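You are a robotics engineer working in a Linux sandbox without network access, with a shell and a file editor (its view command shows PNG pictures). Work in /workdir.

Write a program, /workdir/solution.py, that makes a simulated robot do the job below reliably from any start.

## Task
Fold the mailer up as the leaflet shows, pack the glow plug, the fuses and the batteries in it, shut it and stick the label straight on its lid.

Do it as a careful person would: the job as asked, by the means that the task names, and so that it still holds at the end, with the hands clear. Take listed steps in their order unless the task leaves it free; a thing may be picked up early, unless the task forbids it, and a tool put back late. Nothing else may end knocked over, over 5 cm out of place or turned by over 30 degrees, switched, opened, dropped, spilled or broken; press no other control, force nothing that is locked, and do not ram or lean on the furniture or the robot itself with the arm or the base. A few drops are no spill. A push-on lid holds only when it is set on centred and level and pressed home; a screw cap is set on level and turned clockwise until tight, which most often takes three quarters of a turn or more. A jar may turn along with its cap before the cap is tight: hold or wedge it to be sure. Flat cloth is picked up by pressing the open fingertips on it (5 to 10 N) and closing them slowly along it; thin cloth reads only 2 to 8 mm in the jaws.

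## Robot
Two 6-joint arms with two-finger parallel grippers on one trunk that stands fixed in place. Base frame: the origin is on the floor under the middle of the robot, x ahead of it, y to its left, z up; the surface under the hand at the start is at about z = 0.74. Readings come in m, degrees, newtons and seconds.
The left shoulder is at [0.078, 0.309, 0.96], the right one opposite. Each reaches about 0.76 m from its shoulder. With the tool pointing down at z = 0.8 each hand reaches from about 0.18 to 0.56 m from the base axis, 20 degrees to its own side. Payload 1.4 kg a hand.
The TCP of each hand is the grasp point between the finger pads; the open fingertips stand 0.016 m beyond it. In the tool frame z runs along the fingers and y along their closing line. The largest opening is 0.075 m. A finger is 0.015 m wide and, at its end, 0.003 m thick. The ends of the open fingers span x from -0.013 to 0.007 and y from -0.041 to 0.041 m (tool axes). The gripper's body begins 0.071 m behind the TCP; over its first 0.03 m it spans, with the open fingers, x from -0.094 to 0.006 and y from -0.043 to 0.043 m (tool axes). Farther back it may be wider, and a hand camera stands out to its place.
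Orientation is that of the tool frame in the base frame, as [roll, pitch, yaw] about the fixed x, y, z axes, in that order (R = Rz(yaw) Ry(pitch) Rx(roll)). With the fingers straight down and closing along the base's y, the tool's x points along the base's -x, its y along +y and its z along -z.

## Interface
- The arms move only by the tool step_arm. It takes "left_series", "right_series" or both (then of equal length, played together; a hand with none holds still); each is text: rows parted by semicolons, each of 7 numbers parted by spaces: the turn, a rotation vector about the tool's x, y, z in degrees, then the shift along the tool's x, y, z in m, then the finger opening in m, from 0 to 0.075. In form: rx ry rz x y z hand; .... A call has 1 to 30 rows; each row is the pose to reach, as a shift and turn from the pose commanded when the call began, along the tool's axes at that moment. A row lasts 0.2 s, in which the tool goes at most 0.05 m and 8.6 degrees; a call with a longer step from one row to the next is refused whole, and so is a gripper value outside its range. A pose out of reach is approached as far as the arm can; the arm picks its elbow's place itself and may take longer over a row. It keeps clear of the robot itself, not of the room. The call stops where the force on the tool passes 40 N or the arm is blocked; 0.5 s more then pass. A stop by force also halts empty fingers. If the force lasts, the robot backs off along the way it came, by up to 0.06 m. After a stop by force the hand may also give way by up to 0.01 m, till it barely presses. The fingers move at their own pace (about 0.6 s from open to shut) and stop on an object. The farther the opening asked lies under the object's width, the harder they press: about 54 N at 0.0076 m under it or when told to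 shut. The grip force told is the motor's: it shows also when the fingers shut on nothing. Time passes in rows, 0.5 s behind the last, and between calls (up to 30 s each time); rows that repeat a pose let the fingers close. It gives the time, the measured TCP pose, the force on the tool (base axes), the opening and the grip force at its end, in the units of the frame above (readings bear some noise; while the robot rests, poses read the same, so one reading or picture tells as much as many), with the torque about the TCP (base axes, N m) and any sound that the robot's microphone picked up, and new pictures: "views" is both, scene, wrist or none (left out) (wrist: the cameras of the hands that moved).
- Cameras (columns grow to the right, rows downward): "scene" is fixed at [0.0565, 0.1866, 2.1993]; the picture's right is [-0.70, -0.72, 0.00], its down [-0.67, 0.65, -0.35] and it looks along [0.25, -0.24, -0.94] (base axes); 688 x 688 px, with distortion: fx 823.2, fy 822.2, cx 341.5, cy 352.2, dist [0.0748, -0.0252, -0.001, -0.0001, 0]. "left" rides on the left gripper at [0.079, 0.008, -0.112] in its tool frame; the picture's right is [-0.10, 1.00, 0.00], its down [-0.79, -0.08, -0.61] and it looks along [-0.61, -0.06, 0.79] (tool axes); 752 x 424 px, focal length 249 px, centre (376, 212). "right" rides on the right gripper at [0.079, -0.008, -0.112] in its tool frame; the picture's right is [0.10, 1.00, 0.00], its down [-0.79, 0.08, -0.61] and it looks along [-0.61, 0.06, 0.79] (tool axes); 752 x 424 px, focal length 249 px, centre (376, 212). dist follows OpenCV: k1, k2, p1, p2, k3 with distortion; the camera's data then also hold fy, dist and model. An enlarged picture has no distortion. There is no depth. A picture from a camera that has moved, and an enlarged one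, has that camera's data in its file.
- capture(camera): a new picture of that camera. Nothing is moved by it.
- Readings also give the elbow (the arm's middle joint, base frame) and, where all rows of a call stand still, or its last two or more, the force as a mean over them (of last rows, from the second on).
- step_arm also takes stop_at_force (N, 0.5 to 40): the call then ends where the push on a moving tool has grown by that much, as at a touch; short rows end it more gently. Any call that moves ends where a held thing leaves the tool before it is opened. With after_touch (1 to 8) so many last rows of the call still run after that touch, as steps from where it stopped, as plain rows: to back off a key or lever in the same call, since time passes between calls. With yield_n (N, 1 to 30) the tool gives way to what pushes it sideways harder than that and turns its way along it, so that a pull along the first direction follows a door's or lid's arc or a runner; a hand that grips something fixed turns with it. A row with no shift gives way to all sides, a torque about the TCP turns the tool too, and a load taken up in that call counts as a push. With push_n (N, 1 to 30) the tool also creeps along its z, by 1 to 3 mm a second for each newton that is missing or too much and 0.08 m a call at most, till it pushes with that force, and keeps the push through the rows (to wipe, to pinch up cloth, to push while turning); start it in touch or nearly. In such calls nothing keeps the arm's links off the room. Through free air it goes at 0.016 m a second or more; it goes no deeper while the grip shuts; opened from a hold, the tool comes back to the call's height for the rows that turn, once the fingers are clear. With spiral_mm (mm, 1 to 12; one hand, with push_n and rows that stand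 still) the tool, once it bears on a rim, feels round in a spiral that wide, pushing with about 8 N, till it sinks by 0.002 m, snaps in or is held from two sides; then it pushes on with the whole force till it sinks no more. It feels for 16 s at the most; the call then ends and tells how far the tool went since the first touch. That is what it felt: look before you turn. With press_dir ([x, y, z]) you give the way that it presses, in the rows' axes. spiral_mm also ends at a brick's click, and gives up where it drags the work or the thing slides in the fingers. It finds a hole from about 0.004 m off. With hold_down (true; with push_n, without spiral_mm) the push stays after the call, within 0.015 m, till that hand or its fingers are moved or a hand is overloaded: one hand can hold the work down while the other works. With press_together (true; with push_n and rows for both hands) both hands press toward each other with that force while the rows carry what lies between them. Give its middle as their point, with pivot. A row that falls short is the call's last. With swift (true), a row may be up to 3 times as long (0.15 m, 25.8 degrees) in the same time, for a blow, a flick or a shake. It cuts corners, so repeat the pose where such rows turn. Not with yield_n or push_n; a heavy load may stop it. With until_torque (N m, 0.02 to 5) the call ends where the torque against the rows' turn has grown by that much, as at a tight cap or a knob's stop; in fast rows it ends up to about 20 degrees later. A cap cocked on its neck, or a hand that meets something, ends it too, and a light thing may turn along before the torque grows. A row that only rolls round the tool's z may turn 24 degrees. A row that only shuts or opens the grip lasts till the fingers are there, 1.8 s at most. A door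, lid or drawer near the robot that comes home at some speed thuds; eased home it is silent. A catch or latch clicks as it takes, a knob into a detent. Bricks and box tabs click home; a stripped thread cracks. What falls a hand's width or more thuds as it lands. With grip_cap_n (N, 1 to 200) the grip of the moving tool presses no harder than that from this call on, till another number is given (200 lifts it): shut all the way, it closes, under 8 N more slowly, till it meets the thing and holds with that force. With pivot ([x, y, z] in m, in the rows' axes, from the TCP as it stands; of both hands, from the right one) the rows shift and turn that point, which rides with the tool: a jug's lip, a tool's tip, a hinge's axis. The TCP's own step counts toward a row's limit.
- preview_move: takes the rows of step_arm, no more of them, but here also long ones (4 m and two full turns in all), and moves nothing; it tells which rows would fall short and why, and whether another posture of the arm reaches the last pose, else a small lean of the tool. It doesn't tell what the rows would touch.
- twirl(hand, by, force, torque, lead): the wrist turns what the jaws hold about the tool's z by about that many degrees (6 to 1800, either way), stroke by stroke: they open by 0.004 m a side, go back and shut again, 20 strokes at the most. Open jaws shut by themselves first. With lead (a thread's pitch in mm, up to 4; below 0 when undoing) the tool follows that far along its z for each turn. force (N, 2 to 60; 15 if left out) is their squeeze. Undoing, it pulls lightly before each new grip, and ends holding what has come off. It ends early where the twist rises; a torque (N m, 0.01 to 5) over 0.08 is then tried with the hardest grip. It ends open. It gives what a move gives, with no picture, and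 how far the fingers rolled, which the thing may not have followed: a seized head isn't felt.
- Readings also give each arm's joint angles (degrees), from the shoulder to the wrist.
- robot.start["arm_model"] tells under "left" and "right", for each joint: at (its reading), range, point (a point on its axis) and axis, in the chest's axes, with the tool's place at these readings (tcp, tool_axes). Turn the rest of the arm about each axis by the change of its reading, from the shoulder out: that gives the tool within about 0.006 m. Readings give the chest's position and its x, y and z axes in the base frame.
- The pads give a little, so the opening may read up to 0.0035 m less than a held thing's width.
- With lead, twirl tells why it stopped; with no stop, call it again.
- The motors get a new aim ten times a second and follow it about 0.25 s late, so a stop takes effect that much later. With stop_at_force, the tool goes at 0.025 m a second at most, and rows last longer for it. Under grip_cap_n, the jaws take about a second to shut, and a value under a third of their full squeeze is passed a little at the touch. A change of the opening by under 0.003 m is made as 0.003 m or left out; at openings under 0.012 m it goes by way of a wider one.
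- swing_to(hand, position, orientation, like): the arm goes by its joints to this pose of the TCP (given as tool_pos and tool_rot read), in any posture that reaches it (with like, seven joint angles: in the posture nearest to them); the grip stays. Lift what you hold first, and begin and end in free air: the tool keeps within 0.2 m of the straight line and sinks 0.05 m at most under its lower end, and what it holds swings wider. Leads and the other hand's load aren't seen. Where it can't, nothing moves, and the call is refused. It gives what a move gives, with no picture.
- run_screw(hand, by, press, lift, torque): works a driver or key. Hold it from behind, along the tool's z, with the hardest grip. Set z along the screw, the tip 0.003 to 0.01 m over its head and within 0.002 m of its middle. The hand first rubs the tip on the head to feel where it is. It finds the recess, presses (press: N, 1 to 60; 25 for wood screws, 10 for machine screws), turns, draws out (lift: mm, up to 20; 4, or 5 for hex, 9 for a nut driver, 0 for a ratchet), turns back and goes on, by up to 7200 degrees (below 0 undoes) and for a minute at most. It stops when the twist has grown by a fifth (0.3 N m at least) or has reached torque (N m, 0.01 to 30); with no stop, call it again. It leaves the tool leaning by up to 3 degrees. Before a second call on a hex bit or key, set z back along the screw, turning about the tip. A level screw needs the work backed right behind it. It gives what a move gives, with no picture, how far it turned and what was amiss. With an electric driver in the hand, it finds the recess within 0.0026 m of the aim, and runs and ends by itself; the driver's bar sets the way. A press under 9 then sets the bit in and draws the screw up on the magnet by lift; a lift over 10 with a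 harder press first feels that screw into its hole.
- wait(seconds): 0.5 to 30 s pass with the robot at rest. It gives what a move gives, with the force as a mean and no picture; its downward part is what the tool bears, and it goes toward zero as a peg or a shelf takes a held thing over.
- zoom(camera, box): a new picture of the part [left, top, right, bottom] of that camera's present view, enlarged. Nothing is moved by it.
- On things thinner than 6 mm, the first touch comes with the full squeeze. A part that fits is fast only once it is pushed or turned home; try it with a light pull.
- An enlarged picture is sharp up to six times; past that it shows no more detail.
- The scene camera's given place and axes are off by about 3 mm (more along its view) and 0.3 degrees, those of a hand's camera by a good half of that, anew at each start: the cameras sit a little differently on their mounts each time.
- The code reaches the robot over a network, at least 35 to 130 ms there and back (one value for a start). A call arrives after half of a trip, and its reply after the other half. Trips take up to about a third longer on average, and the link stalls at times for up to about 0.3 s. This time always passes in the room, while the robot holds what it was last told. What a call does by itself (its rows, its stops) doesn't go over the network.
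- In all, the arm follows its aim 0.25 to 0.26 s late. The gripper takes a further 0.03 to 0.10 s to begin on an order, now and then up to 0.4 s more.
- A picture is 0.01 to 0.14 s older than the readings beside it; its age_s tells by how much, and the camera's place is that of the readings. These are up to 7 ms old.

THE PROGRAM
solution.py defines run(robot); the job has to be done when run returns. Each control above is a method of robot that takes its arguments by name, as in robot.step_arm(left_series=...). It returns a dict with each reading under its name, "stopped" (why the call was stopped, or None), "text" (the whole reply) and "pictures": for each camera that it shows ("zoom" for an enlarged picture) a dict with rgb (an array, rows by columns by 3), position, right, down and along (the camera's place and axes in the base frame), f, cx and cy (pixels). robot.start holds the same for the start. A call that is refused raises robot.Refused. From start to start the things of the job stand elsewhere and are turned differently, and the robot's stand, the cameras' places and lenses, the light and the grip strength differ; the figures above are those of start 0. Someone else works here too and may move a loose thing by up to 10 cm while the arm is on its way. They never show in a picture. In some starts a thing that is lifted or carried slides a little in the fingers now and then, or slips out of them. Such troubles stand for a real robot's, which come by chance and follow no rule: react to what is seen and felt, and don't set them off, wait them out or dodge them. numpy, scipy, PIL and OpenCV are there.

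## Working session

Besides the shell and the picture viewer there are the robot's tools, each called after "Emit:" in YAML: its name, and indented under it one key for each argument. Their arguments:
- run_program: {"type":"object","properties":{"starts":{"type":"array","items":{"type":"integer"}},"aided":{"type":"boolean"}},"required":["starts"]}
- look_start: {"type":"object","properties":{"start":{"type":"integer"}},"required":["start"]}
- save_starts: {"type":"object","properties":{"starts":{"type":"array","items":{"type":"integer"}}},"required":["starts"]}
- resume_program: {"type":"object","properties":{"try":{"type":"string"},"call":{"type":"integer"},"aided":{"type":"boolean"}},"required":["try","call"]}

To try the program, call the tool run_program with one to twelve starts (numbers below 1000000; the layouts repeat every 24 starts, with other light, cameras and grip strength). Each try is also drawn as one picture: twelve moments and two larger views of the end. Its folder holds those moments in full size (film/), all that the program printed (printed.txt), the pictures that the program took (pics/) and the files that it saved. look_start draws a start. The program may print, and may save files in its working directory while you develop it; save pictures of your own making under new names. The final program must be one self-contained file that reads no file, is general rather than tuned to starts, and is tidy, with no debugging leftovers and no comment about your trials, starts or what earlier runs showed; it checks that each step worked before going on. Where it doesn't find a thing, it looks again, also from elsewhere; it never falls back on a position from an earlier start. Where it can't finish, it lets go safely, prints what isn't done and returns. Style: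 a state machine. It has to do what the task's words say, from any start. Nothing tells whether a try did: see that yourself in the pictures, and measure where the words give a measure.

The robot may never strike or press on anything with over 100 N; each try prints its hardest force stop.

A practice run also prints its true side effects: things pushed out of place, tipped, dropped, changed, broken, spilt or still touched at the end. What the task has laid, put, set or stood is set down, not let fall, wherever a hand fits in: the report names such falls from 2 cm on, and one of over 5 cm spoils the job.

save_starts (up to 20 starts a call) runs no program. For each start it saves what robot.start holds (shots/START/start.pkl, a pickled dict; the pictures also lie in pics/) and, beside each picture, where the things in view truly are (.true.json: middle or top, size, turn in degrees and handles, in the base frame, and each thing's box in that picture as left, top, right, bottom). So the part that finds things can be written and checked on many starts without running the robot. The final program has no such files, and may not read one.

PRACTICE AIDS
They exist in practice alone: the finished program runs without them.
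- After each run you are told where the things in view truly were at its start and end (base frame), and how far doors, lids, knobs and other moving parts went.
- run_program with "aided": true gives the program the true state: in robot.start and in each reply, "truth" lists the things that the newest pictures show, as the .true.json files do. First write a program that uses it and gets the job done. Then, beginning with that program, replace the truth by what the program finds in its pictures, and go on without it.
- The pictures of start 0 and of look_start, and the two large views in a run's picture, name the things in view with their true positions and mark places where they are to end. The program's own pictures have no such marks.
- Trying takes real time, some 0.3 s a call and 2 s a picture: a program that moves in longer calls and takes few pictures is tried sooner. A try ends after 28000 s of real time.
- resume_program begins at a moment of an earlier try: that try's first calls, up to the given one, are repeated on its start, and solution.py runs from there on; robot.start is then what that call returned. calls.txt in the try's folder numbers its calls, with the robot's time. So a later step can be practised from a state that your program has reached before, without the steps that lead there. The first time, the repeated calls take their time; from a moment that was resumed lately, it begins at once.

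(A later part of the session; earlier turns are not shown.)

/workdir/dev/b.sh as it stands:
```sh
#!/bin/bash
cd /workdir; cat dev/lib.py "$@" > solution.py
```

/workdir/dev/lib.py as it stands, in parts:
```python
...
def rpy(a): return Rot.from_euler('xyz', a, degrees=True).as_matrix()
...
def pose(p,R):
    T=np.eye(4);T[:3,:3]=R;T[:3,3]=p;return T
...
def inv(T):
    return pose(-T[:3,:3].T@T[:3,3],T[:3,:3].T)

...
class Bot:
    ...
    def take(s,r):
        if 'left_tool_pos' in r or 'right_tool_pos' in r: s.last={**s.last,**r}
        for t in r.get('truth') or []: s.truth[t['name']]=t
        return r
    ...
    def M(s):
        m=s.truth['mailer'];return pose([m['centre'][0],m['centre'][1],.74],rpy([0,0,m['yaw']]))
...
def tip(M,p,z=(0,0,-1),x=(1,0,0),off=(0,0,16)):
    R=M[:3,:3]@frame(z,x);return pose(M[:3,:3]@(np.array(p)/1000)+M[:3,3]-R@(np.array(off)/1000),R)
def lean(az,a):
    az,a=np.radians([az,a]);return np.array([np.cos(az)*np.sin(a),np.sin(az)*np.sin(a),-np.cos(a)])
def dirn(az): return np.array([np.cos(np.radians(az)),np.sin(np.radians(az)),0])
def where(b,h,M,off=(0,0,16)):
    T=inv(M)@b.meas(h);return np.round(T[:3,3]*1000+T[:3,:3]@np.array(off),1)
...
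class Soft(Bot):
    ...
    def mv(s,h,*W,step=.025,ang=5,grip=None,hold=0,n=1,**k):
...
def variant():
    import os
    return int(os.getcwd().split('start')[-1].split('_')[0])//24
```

```bash
cd /workdir && cat dev/e6.py; cat runs/013_start5/printed.txt | head -40; python3 - <<'E'
import pickle,numpy as np
L,am,ch=pickle.load(open('runs/014_start5/log.pkl','rb'))
print(len(L));
for l in L[:8]: print(l[2],l[3][:230])
print(am['right'])
E
```

```text
import pickle
def run(robot):
    b=Soft(robot);rng=np.random.default_rng(variant());log=[]
    home={'left':pose([.3,.3,.95],frame([0,0,-1],dirn(180))),'right':pose([.3,-.3,.95],frame([0,0,-1],dirn(180)))}
    for h in home: b.swing(h,home[h])
    def ser(h,P,g):
        I=inv(b.cmd[h]);return '; '.join(' '.join('%.5f'%x for x in np.r_[np.degrees(logr((I@T)[:3,:3])),(I@T)[:3,3],g]) for T in P)
    def ok(h,T): return b.K[h].ik(T,b.K[h].ik(home[h])[0])[1]<1e-3
    t0=time.time()
    while len(log)<70 and time.time()-t0<200:
        def ori(s): return frame(lean(-s*rng.uniform(30,130),rng.uniform(0,50)),dirn(s*rng.uniform(30,240)))
        RL,RR=ori(1),ori(-1);g=rng.choice([0,0,.075],2)
        if len(log)%4<3:
            A=pose([rng.uniform(.33,.42),0.04,rng.uniform(.76,.8)],RL);x=A[0,3]+rng.uniform(-.08,.08);z=rng.uniform(.76,.85)
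            P=[pose([x,-.19+.008*i,z],RR) for i in range(29)]
        else:
            A=home['left'];y=rng.uniform(-.2,.1);z=rng.uniform(.74,.85);RR=frame(lean(rng.uniform(-30,130),rng.uniform(0,50)),dirn(-rng.uniform(30,240)))
            P=[pose([.36-.008*i,y,z],RR) for i in range(29)]
        if not(ok('left',A) and ok('right',P[0]) and ok('right',P[-1])): continue
        try: r=robot.preview_move(left_series=ser('left',[A]*30,g[0]),right_series=ser('right',[P[0]]+P,g[1]))
        except robot.Refused as e: print(e);continue
        log.append((A,[P[0]]+P,g,r['text']))
    pickle.dump((log,robot.start['arm_model'],robot.start['chest position']),open('log.pkl','wb'))
    for l in log[:5]: print(l[3][:400])
down [223.3  -2.6  -1. ] [-0.6  0.4  3.4] [0.0, -0.0, -0.0]
push [212.   -2.2  -1.1] [ 8.3 -3.6  4.1] [-0.0, -0.0, -0.0]
5 [211.   -1.5   7.7] [ 8.4  0.3 -1.6] [0.1, 3.5, 3.6]
12 [208.   -1.6  21.2] [ 8.3  0.1 -1.7] [0.6, 9.9, 9.7]
20 [202.1  -1.6  36.8] [ 7.2 -0.2 -0.5] [3.0, 16.1, 14.7]
off [225.9  -2.   38.2] [-0.3  4.2 -0.9] [0.0, 0.7, -0.8]
under [188.5  -1.   19.3] [ 1.  -0.4 -1.7] [0.0, 0.7, -0.8]
(60, 30) [152.2  -1.1  28.7] [ 1.1  0.5 -3. ] [0.0, 0.7, -0.8]
   back [199.3   2.3  19.1] [-0.4 -0.1  1.2] [0.0, 0.7, -0.8]
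(30, 35) [122.7  -3.3  32.8] [ 0.4  0.5 -2.2] [0.0, 0.7, -0.8]
   back [183.9   0.2  22.4] [-1.1  0.1  1.3] [0.0, 0.7, -0.8]
(10, 40) [103.3  -0.2  39.2] [ 1.  -2.2 -0.1] [0.0, 0.7, -0.8]
   back [164.3  -1.5  26.2] [-0.3  0.6  1.1] [0.0, 0.7, -0.8]
(-5, 40) [87.1 -0.4 41.6] [ 1.5 -3.5  1.1] [0.0, 0.7, -0.8]
   back [148.2   0.7  28.4] [0.4 0.4 1. ] [0.0, 0.7, -0.8]
(-20, 40) [71.6 -0.3 42.4] [ 1.6 -3.9 -0.3] [-0.0, 0.7]
   back [133.4  -1.3  25.1] [-0.4  2.9 -1.3] [-0.0, 0.7, -0.8]
(-32, 30) [60.  -1.3 32.2] [ 1.8 -3.8  0.9] [-0.0, 0.7]
   back [121.8  -3.3  16. ] [-1.7  3.5 -1.2] [-0.0, 0.7, -0.8]
(-40, 20) [51.3 -0.2 22.5] [ 1.2 -4.3  0.8] [-0.0, 0.7]
   back [113.   -1.7   9.6] [-1.1  3.5 -2.1] [-0.0, 0.7, -0.8]
wait [113.2  -1.6   9.8] [-1.1  3.5 -1.5] [-0.0, 0.7, -0.8]
70
[0. 0.] right hand would fall short: row 28, 29, 30 (row 28: the arm would meet the other arm; short by 0.008 m and 0.0 degrees; another posture of the arm reaches the last pose)
[0. 0.] right hand would fall short: row 27, 28, 29, 30 (row 27: the arm would meet the other arm; short by 0.003 m and 0.0 degrees; another posture of the arm reaches the last pose)
[0.    0.075] every row is in reach
[0. 0.] right hand would fall short: row 19, 20, 21, 22, 23, 24, 25, 26, 27, 28, 29, 30 (row 19: the arm would meet the robot's body; short by 0.007 m and 0.0 degrees; no clear posture reaches the last pose from here)
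[0. 0.] every row is in reach
[0.075 0.   ] right hand would fall short: row 20, 21, 22, 23, 24, 25, 26, 27, 28, 29, 30 (row 20: the arm would meet the other arm; short by 0.005 m and 0.0 degrees; another posture of the arm reaches the last pose)
[0.    0.075] right hand would fall short: row 19, 20, 21, 22, 23, 24, 25, 26, 27, 28, 29, 30 (row 19: the arm would meet the other arm; short by 0.009 m and 0.0 degrees; another posture of the arm reaches the last pose)
[0. 0.] right hand would fall short: row 26, 27, 28, 29, 30 (row 26: the arm would meet the robot's body; short by 0.006 m and 0.0 degrees; no clear posture reaches the last pose from here)
{'at': [35.34, 22.7, 0.0, 82.67, 74.24, 90.14, 34.75], 'range': [[-148.0, 173.0], [-88.0, 118.0], [0.0, 0.0], [2.0, 175.0], [-88.0, 88.0], [2.0, 178.0], [-118.0, 118.0]], 'point': [[0.06, -0.3, -0.0409], [0.0763, -0.2884, 0.0], [0.0763, -0.2884, 0.0], [0.1594, -0.2295, 0.2435], [0.3651, -0.0836, 0.2364], [0.3977, -0.0605, 0.1627], [0.3658, -0.0833, 0.1271]], 'axis': [[0.0, 0.0, 1.0], [-0.5785, 0.8157, 0.0], [0.0, 0.0, 0.0], [-0.5785, 0.8157, 0.0], [-0.5785, 0.8157, 0.0], [-0.8157, -0.5784, -0.0066], [0.0068, 0.0018, -1.0]], 'slides': [False, False, False, False, False, False, False], 'tcp': [0.3227, -0.0835, -0.0042], 'tool_axes': [[-0.9999, -0.0103, -0.0069], [-0.0103, 0.9999, 0.0017], [0.0068, 0.0018, -1.0]]}
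```

```bash
cd /workdir && cat dev/k.py; cat > dev/an6.py <<'E'
import pickle,re,numpy as np
exec(open('dev/lib.py').read())
from scipy.spatial import cKDTree
def box(x,y,z,d=8):
    g=[np.linspace(a,b,max(2,int(np.ceil((b-a)/d))+1)) for a,b in (x,y,z)]
    return np.stack(np.meshgrid(*g,indexing='ij'),-1).reshape(-1,3)
def cyl(c,r,z):
    return np.array([[c[0]+r*np.cos(a),c[1]+r*np.sin(a),zz] for a in np.arange(0,6.28,.3) for zz in np.arange(z[0],z[1]+1,8)])
def parts(h,g):
    g=g*500;s=1 if h=='left' else -1
    F=[]
    for z in np.arange(16,-72,-4):
        x0=np.interp(z,[-71,-55,-35,16],[-95,-95,-55,-5]);t=np.interp(z,[-71,-60,-10,0,16],[25,25,8,6,3])
        for x in np.linspace(x0,7,8): F+=[[x,k*(g+tt),z] for k in(-1,1) for tt in(0,t)]
    return {'fing':np.array(F),'body':box((-94,6),(-46,-0+46),(-90,-71)),'motor':cyl((-44,0),30,(-170,-90)),'stick':box((-20,80),(8*s-8,8*s+8),(-128,-116)),'cam':box((70,100),(8*s-12,8*s+12),(-135,-108)),'wrist':box((-44-35,-44+35),(-35,35),(-240,-170))}
out=[];body=[]
for st in(5,29):
    L,am,ch=pickle.load(open(f'runs/014_start{st}/log.pkl','rb'))
    for i,(A,P,g,t) in enumerate(L):
        m=re.search(r'\(row (\d+): (.*?); short by ([\d.]+)',t)
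        if i%4==3:
            if m and 'body' in m[2]:
                T=P[int(m[1])-1].copy();T[0,3]+=float(m[3]);pp=parts('right',g[1])
                o={}
                for k,v in pp.items():
                    W=v@T[:3,:3].T+T[:3,3]*1000;j=W[:,0].argmin();o[k]=(int(W[j,0]),int(W[j,2]))
                body.append((int(T[1,3]*1000),o))
            continue
        if m and 'other' not in m[2]: continue
        T=P[int(m[1])-1].copy() if m else P[-1]
        if m: T[1,3]-=float(m[3])
        if m and int(m[1])==1: continue
        a={k:v@A[:3,:3].T+A[:3,3]*1000 for k,v in parts('left',g[0]).items()};b={k:v@T[:3,:3].T+T[:3,3]*1000 for k,v in parts('right',g[1]).items()}
        D=sorted((int(cKDTree(a[k]).query(b[l])[0].min()),k,l) for k in a for l in b)
        out.append((bool(m),D[0],D[1],tuple(g)))
for o in sorted(out,key=lambda o:(o[0],o[1])):
    if o[0] or o[1][0]<50: print(int(o[0]),*o[1],'|',*o[2],'|',*[int(x>0) for x in o[3]])
for b in body: print(b)
E
python3 dev/an6.py | cut -c1-170
```

```text
import sys,pickle;sys.path.insert(0,'/workdir/dev')
from lib import *
np.set_printoptions(precision=3,suppress=True,linewidth=200)
S=pickle.load(open('/workdir/shots/5/start.pkl','rb'))
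K={h:Kin(S['arm_model'][h],np.array(S['chest position'])) for h in('left','right')}
def reach(h,T):
    best=None
    for dq in [np.zeros(6),[0,0,0,0,0,1.5],[0,0,0,0,0,-1.5],[0,.5,-.5,-1.2,0,0]]:
        q,e=K[h].ik(T,np.clip(K[h].at+dq,K[h].rng[:,0],K[h].rng[:,1]))
        if best is None or e<best[1]:best=(q,e)
        if e<1e-3:break
    return np.round(np.degrees(best[0])),round(best[1],4)
0 0 body body | 0 fing fing | 0 1
0 0 body body | 0 body fing | 0 0
0 0 body body | 0 fing fing | 0 0
0 0 body body | 0 body fing | 1 0
0 0 body body | 1 body fing | 0 1
0 0 body body | 1 fing body | 1 0
0 0 body fing | 1 body body | 0 0
0 0 body fing | 1 fing fing | 1 0
0 0 fing fing | 24 body fing | 0 1
0 0 fing fing | 10 fing body | 1 0
0 0 fing fing | 3 body body | 1 0
0 0 fing fing | 1 body body | 1 0
0 0 fing fing | 0 stick cam | 1 0
0 0 stick body | 1 cam body | 1 0
0 1 body body | 1 body fing | 0 0
0 1 body body | 3 fing body | 0 0
0 1 body body | 1 body fing | 0 1
0 1 body body | 11 body fing | 0 0
0 1 body fing | 1 fing fing | 0 0
0 1 body fing | 1 fing fing | 0 1
0 1 body fing | 1 fing fing | 0 0
0 1 body fing | 11 fing fing | 0 1
0 1 cam body | 2 body fing | 0 0
0 1 fing fing | 9 cam body | 0 0
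0 1 fing fing | 2 body fing | 0 0
0 1 fing fing | 4 body fing | 0 0
0 1 fing fing | 2 body fing | 1 1
0 2 body fing | 3 fing fing | 0 0
0 2 fing fing | 14 body fing | 1 0
0 2 fing fing | 4 body fing | 1 0
0 3 fing fing | 7 body fing | 0 1
0 5 body cam | 12 body stick | 0 1
0 5 fing body | 7 fing fing | 0 0
0 6 cam fing | 9 stick fing | 1 0
0 9 body fing | 18 wrist cam | 0 1
0 10 fing fing | 39 cam fing | 1 1
0 20 body fing | 30 wrist fing | 0 1
1 0 body body | 0 body motor | 0 0
1 0 body body | 0 motor body | 0 1
1 0 body body | 0 body fing | 0 0
1 0 body body | 0 fing body | 0 1
1 0 body body | 1 fing body | 0 0
1 0 body body | 0 fing body | 0 1
1 0 body body | 0 fing body | 1 1
1 0 body body | 1 body fing | 0 0
1 0 body body | 0 fing fing | 1 0
1 0 body body | 0 fing fing | 0 0
1 0 body body | 1 body fing | 0 0
1 0 body body | 0 body motor | 0 0
1 0 body body | 0 body fing | 1 0
1 0 body body | 0 fing body | 0 0
1 0 body body | 0 body fing | 0 1
1 0 body fing | 2 body body | 1 0
1 0 body fing | 0 fing fing | 1 0
1 0 body fing | 1 fing fing | 1 0
1 0 body fing | 0 motor body | 1 0
1 0 cam body | 0 stick body | 1 1
1 0 fing body | 0 fing fing | 1 0
1 0 fing body | 0 fing fing | 1 1
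1 0 fing fing | 1 body body | 0 0
1 0 fing fing | 5 body fing | 1 1
1 0 motor cam | 1 body stick | 1 1
1 0 stick body | 2 cam body | 0 0
1 1 body body | 1 body fing | 0 1
1 1 body body | 2 fing body | 0 0
1 1 body body | 4 fing body | 0 0
1 1 body body | 1 fing fing | 0 1
1 1 body body | 1 body fing | 0 1
1 1 body body | 1 fing fing | 0 0
1 1 body body | 3 body fing | 0 0
1 1 body fing | 13 fing fing | 0 1
1 1 body fing | 1 fing fing | 1 0
1 1 body fing | 2 fing fing | 1 1
1 1 body fing | 2 body body | 0 0
1 1 body fing | 3 motor fing | 0 1
1 1 fing body | 2 fing fing | 0 1
1 1 fing body | 1 fing fing | 0 0
1 1 fing fing | 2 body body | 0 1
1 1 fing motor | 2 fing body | 0 0
1 1 motor cam | 2 motor stick | 0 0
1 2 body body | 5 body fing | 0 0
1 2 body body | 2 body fing | 1 0
1 2 body fing | 2 fing fing | 1 0
1 2 body fing | 5 fing fing | 0 1
1 2 body fing | 3 body body | 0 0
1 3 body body | 3 fing fing | 1 0
1 3 body fing | 12 motor fing | 0 0
1 4 body body | 5 body fing | 0 1
1 4 cam fing | 7 cam body | 0 0
1 4 fing fing | 9 body fing | 1 0
1 5 body fing | 16 wrist body | 0 0
1 5 body fing | 17 motor fing | 0 1
1 6 body fing | 6 fing fing | 0 0
1 8 fing body | 22 fing motor | 0 0
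1 8 fing fing | 15 body body | 1 1
1 14 body fing | 24 body body | 0 1
1 14 body fing | 18 motor body | 0 0
1 16 wrist cam | 19 motor cam | 0 0
1 19 body fing | 25 motor fing | 0 1
1 22 body body | 26 body fing | 0 0
1 23 body fing | 37 motor fing | 0 0
1 27 body fing | 29 motor fing | 0 0
1 29 body fing | 31 body body | 0 0
1 35 body fing | 41 wrist body | 0 0
1 36 body fing | 37 body body | 1 0
(-28, {'fing': (197, 838), 'body': (175, 859), 'motor': (196, 947), 'stick': (186, 874), 'cam': (174, 875), 'wrist': (172, 1007)})
(20, {'fing': (166, 802), 'body': (169, 885), 'motor': (192, 907), 'stick': (99, 936), 'cam': (78, 929), 'wrist': (189, 983)})
(0, {'fing': (163, 821), 'body': (186, 887), 'motor': (226, 901), 'stick': (152, 970), 'cam': (131, 972), 'wrist': (232, 963)})
(-161, {'fing': (250, 763), 'body': (241, 788), 'motor': (214, 874), 'stick': (175, 801), 'cam': (155, 795), 'wrist': (157, 909)})
(-37, {'fing': (242, 820), 'body': (240, 842), 'motor': (265, 922), 'stick': (170, 880), 'cam': (150, 887), 'wrist': (257, 992)})
(-82, {'fing': (189, 874), 'body': (166, 883), 'motor': (171, 961), 'stick': (228, 935), 'cam': (274, 934), 'wrist': (127, 1018)})
(14, {'fing': (165, 900), 'body': (154, 919), 'motor': (172, 1006), 'stick': (91, 950), 'cam': (70, 954), 'wrist': (143, 1069)})
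(-27, {'fing': (164, 869), 'body': (175, 884), 'motor': (214, 902), 'stick': (136, 965), 'cam': (116, 966), 'wrist': (208, 960)})
(-150, {'fing': (168, 900), 'body': (148, 911), 'motor': (178, 928), 'stick': (216, 953), 'cam': (241, 941), 'wrist': (165, 1009)})
(-121, {'fing': (187, 798), 'body': (198, 823), 'motor': (226, 904), 'stick': (175, 867), 'cam': (159, 874), 'wrist': (200, 972)})
(-29, {'fing': (148, 885), 'body': (159, 910), 'motor': (154, 1001), 'stick': (192, 939), 'cam': (186, 940), 'wrist': (131, 1057)})
(6, {'fing': (181, 807), 'body': (159, 821), 'motor': (148, 908), 'stick': (212, 901), 'cam': (266, 951), 'wrist': (94, 957)})
(-86, {'fing': (189, 848), 'body': (164, 851), 'motor': (160, 917), 'stick': (219, 894), 'cam': (261, 880), 'wrist': (111, 968)})
(78, {'fing': (253, 808), 'body': (239, 817), 'motor': (253, 901), 'stick': (178, 865), 'cam': (158, 869), 'wrist': (219, 952)})
(97, {'fing': (185, 856), 'body': (159, 860), 'motor': (139, 943), 'stick': (200, 933), 'cam': (239, 956), 'wrist': (80, 984)})
(-101, {'fing': (190, 870), 'body': (173, 893), 'motor': (207, 975), 'stick': (161, 917), 'cam': (145, 921), 'wrist': (185, 1043)})
(30, {'fing': (174, 835), 'body': (169, 846), 'motor': (201, 865), 'stick': (112, 891), 'cam': (92, 883), 'wrist': (187, 945)})
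(-7, {'fing': (173, 894), 'body': (163, 911), 'motor': (190, 995), 'stick': (106, 955), 'cam': (85, 961), 'wrist': (166, 1059)})
(98, {'fing': (201, 833), 'body': (179, 854), 'motor': (195, 934), 'stick': (229, 894), 'cam': (234, 900), 'wrist': (182, 1004)})
(-43, {'fing': (165, 788), 'body': (163, 815), 'motor': (143, 879), 'stick': (203, 863), 'cam': (235, 853), 'wrist': (85, 923)})
(-124, {'fing': (145, 722), 'body': (166, 798), 'motor': (199, 820), 'stick': (114, 871), 'cam': (92, 869), 'wrist': (208, 885)})
(-153, {'fing': (163, 842), 'body': (178, 865), 'motor': (200, 948), 'stick': (238, 909), 'cam': (256, 920), 'wrist': (183, 1016)})
(-199, {'fing': (153, 778), 'body': (153, 801), 'motor': (146, 887), 'stick': (207, 878), 'cam': (255, 928), 'wrist': (94, 938)})
(-68, {'fing': (193, 863), 'body': (166, 869), 'motor': (156, 943), 'stick': (211, 918), 'cam': (237, 911), 'wrist': (108, 998)})
(-188, {'fing': (237, 785), 'body': (220, 798), 'motor': (174, 870), 'stick': (145, 770), 'cam': (126, 760), 'wrist': (116, 908)})
(41, {'fing': (227, 783), 'body': (230, 810), 'motor': (248, 886), 'stick': (172, 869), 'cam': (152, 874), 'wrist': (216, 930)})
(-38, {'fing': (149, 913), 'body': (162, 930), 'motor': (198, 1009), 'stick': (143, 936), 'cam': (127, 938), 'wrist': (177, 1072)})
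(-177, {'fing': (239, 781), 'body': (214, 785), 'motor': (192, 867), 'stick': (173, 819), 'cam': (155, 816), 'wrist': (132, 908)})
(-49, {'fing': (256, 798), 'body': (237, 816), 'motor': (236, 902), 'stick': (179, 823), 'cam': (159, 820), 'wrist': (189, 958)})
(-160, {'fing': (240, 852), 'body': (239, 872), 'motor': (239, 951), 'stick': (181, 870), 'cam': (160, 867), 'wrist': (195, 1011)})
(25, {'fing': (263, 857), 'body': (243, 869), 'motor': (216, 952), 'stick': (176, 860), 'cam': (157, 853), 'wrist': (158, 994)})
(-61, {'fing': (164, 863), 'body': (182, 871), 'motor': (212, 873), 'stick': (251, 884), 'cam': (266, 848), 'wrist': (215, 958)})
(17, {'fing': (167, 854), 'body': (164, 855), 'motor': (182, 944), 'stick': (91, 905), 'cam': (70, 907), 'wrist': (167, 970)})
(92, {'fing': (190, 865), 'body': (178, 863), 'motor': (218, 867), 'stick': (156, 950), 'cam': (138, 955), 'wrist': (211, 926)})
```

```bash
cd /workdir
cat > dev/e7.py <<'E'
def run(robot):
    v=variant()
    b=Soft(robot);M=b.M();f=lambda *v:M[:3,:3]@np.array(v,float);Z=np.array([0,0,1.])
    log=open('log.txt','w')
    names=['front wall'] if v<4 else ['back wall','lid','tuck flap']
    def rep(t,h):
        b.take(robot.capture(camera='scene')) if t=='x' else 0
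        T=b.last['truth'];m=[(np.round((inv(M)@np.r_[x['centre'],1])[:2]*1000),x['yaw']) for x in T if x['name']=='mailer']
        print(t,b.last['t'],where(b,h,M),np.round(M[:3,:3].T@b.last[h+'_contact_force'],1),[x['now'] for n in names for x in T if x['name']=='mailer '+n],*m,file=log,flush=True)
    X=dirn(0)
    if v<4:
        H=lambda z:tip(M,[0,25,z],lean(-90,28),X)
        P=lambda r,z,a=[5,5,5,0][v]:tip(M,[35,-56.6-r,z],lean(90,a),X);r0=58.2;u=f(0,1,0);N=[6,10,14,10][v]
        b.mv('right',H(80),H(15),grip=0);b.mv('left',P(r0+12,80),P(r0+12,10),grip=0,views='wrist')
        b.mv('right',H(5),(H(5),-Z*18),n=2);rep('hold','right')
        b.mv('left',P(r0+12,1),(P(r0+12,1),-2*Z),n=2);rep('down','left')
        z=where(b,'left',M)[2]
        b.mv('left',(P(r0+11,z),2*u-2*Z),(P(r0+3,z),3*u-2*Z),(P(r0+3,z),N*u-3*Z),step=.003,views='wrist');rep('push','left')
        r=-where(b,'left',M)[1]-56.6
        for th in [3,8,16,26,36,46]:
            t=np.radians(th);k={} if v<3 else {'a':-th/3}
            b.mv('left',(P(r-r0*(1-np.cos(t)),z+r0*np.sin(t),**k),N*(u*np.cos(t)-Z*np.sin(t))+2*min(1,th/16)*(u*np.sin(t)+Z*np.cos(t))),step=.003);rep(th,'left')
        b.mv('left',P(r0+15,z+r0*np.sin(t)));rep('off','left')
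        b.mv('left',P(r0+12,5,30),views='wrist');rep('low','left')
        b.mv('left',P(45,6,30),P(35,18,30),step=.01);rep('under','left')
        def A(th,a=25):
            t=np.radians(th);return P(42*np.cos(t)+4*np.sin(t),42*np.sin(t)-3*np.cos(t),a)
        b.mv('left',A(45),step=.01)
        for th in [60,90,105,120,135]:
            b.mv('left',*[A(x) for x in np.arange(th-30 if th>60 else 45,th+1,15)],step=.01,hold=1);rep(th,'left')
            b.mv('left',A(th-20),A(th-45),step=.015,hold=1);rep('   back','left')
        b.take(robot.wait(seconds=8));rep('wait','left')
        b.take(robot.capture(camera='left'))
    elif v==4:
        H=lambda z:tip(M,[0,15,z],lean(90,15),X)
        P=lambda r,z,a=5:tip(M,[0,56.6+r,z],lean(-90,a),X);r0=220.4;u=f(0,-1,0);N=5
        b.mv('right',P(r0+12,80),P(r0+12,10),grip=0);b.mv('left',H(80),H(15),grip=0,views='wrist')
        b.mv('left',H(5),(H(5),-Z*18),n=2);rep('hold','left')
        b.mv('right',P(r0+12,1),(P(r0+12,1),-2*Z),n=2);rep('down','right')
        z=where(b,'right',M)[2]
        b.mv('right',(P(r0+11,z),2*u-2*Z),(P(r0+3,z),3*u-2*Z),(P(r0+3,z),N*u-3*Z),step=.003,views='wrist');rep('push','right')
        r=where(b,'right',M)[1]-56.6
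        for th in [2,5,10,16,24,32,40]:
            t=np.radians(th)
            b.mv('right',(P(r-r0*(1-np.cos(t)),z+r0*np.sin(t)),N*(u*np.cos(t)-Z*np.sin(t))),step=.006);rep(th,'right')
        b.mv('right',P(r0+15,z+r0*np.sin(t)),views='wrist');rep('off','right')
    else:
        def H(z,a,p=(0,0)):
            return pose(M[:3,:3]@[p[0],p[1],0],np.eye(3))@tip(M@pose([0,0,0],rpy([0,0,a])),[0,0,z],lean(0,0),X)
        F=[6,14][v-5]
        b.mv('left',H(80,0),H(15,0),grip=.075)
        b.mv('left',H(4,0),(H(4,0),-Z*F),n=2,views='wrist');rep('hold','left')
        for a in(10,20,40):
            b.mv('left',(H(4,a),-Z*F),ang=4);rep(a,'left');print(b.last['left_tool_rot'],b.last['left_moment'],file=log)
        for p in(.03,.06):
            b.mv('left',(H(4,40,(p,0)),-Z*F),step=.008);rep(p,'left')
E
dev/b.sh dev/e7.py
```

```text
(no output)
```

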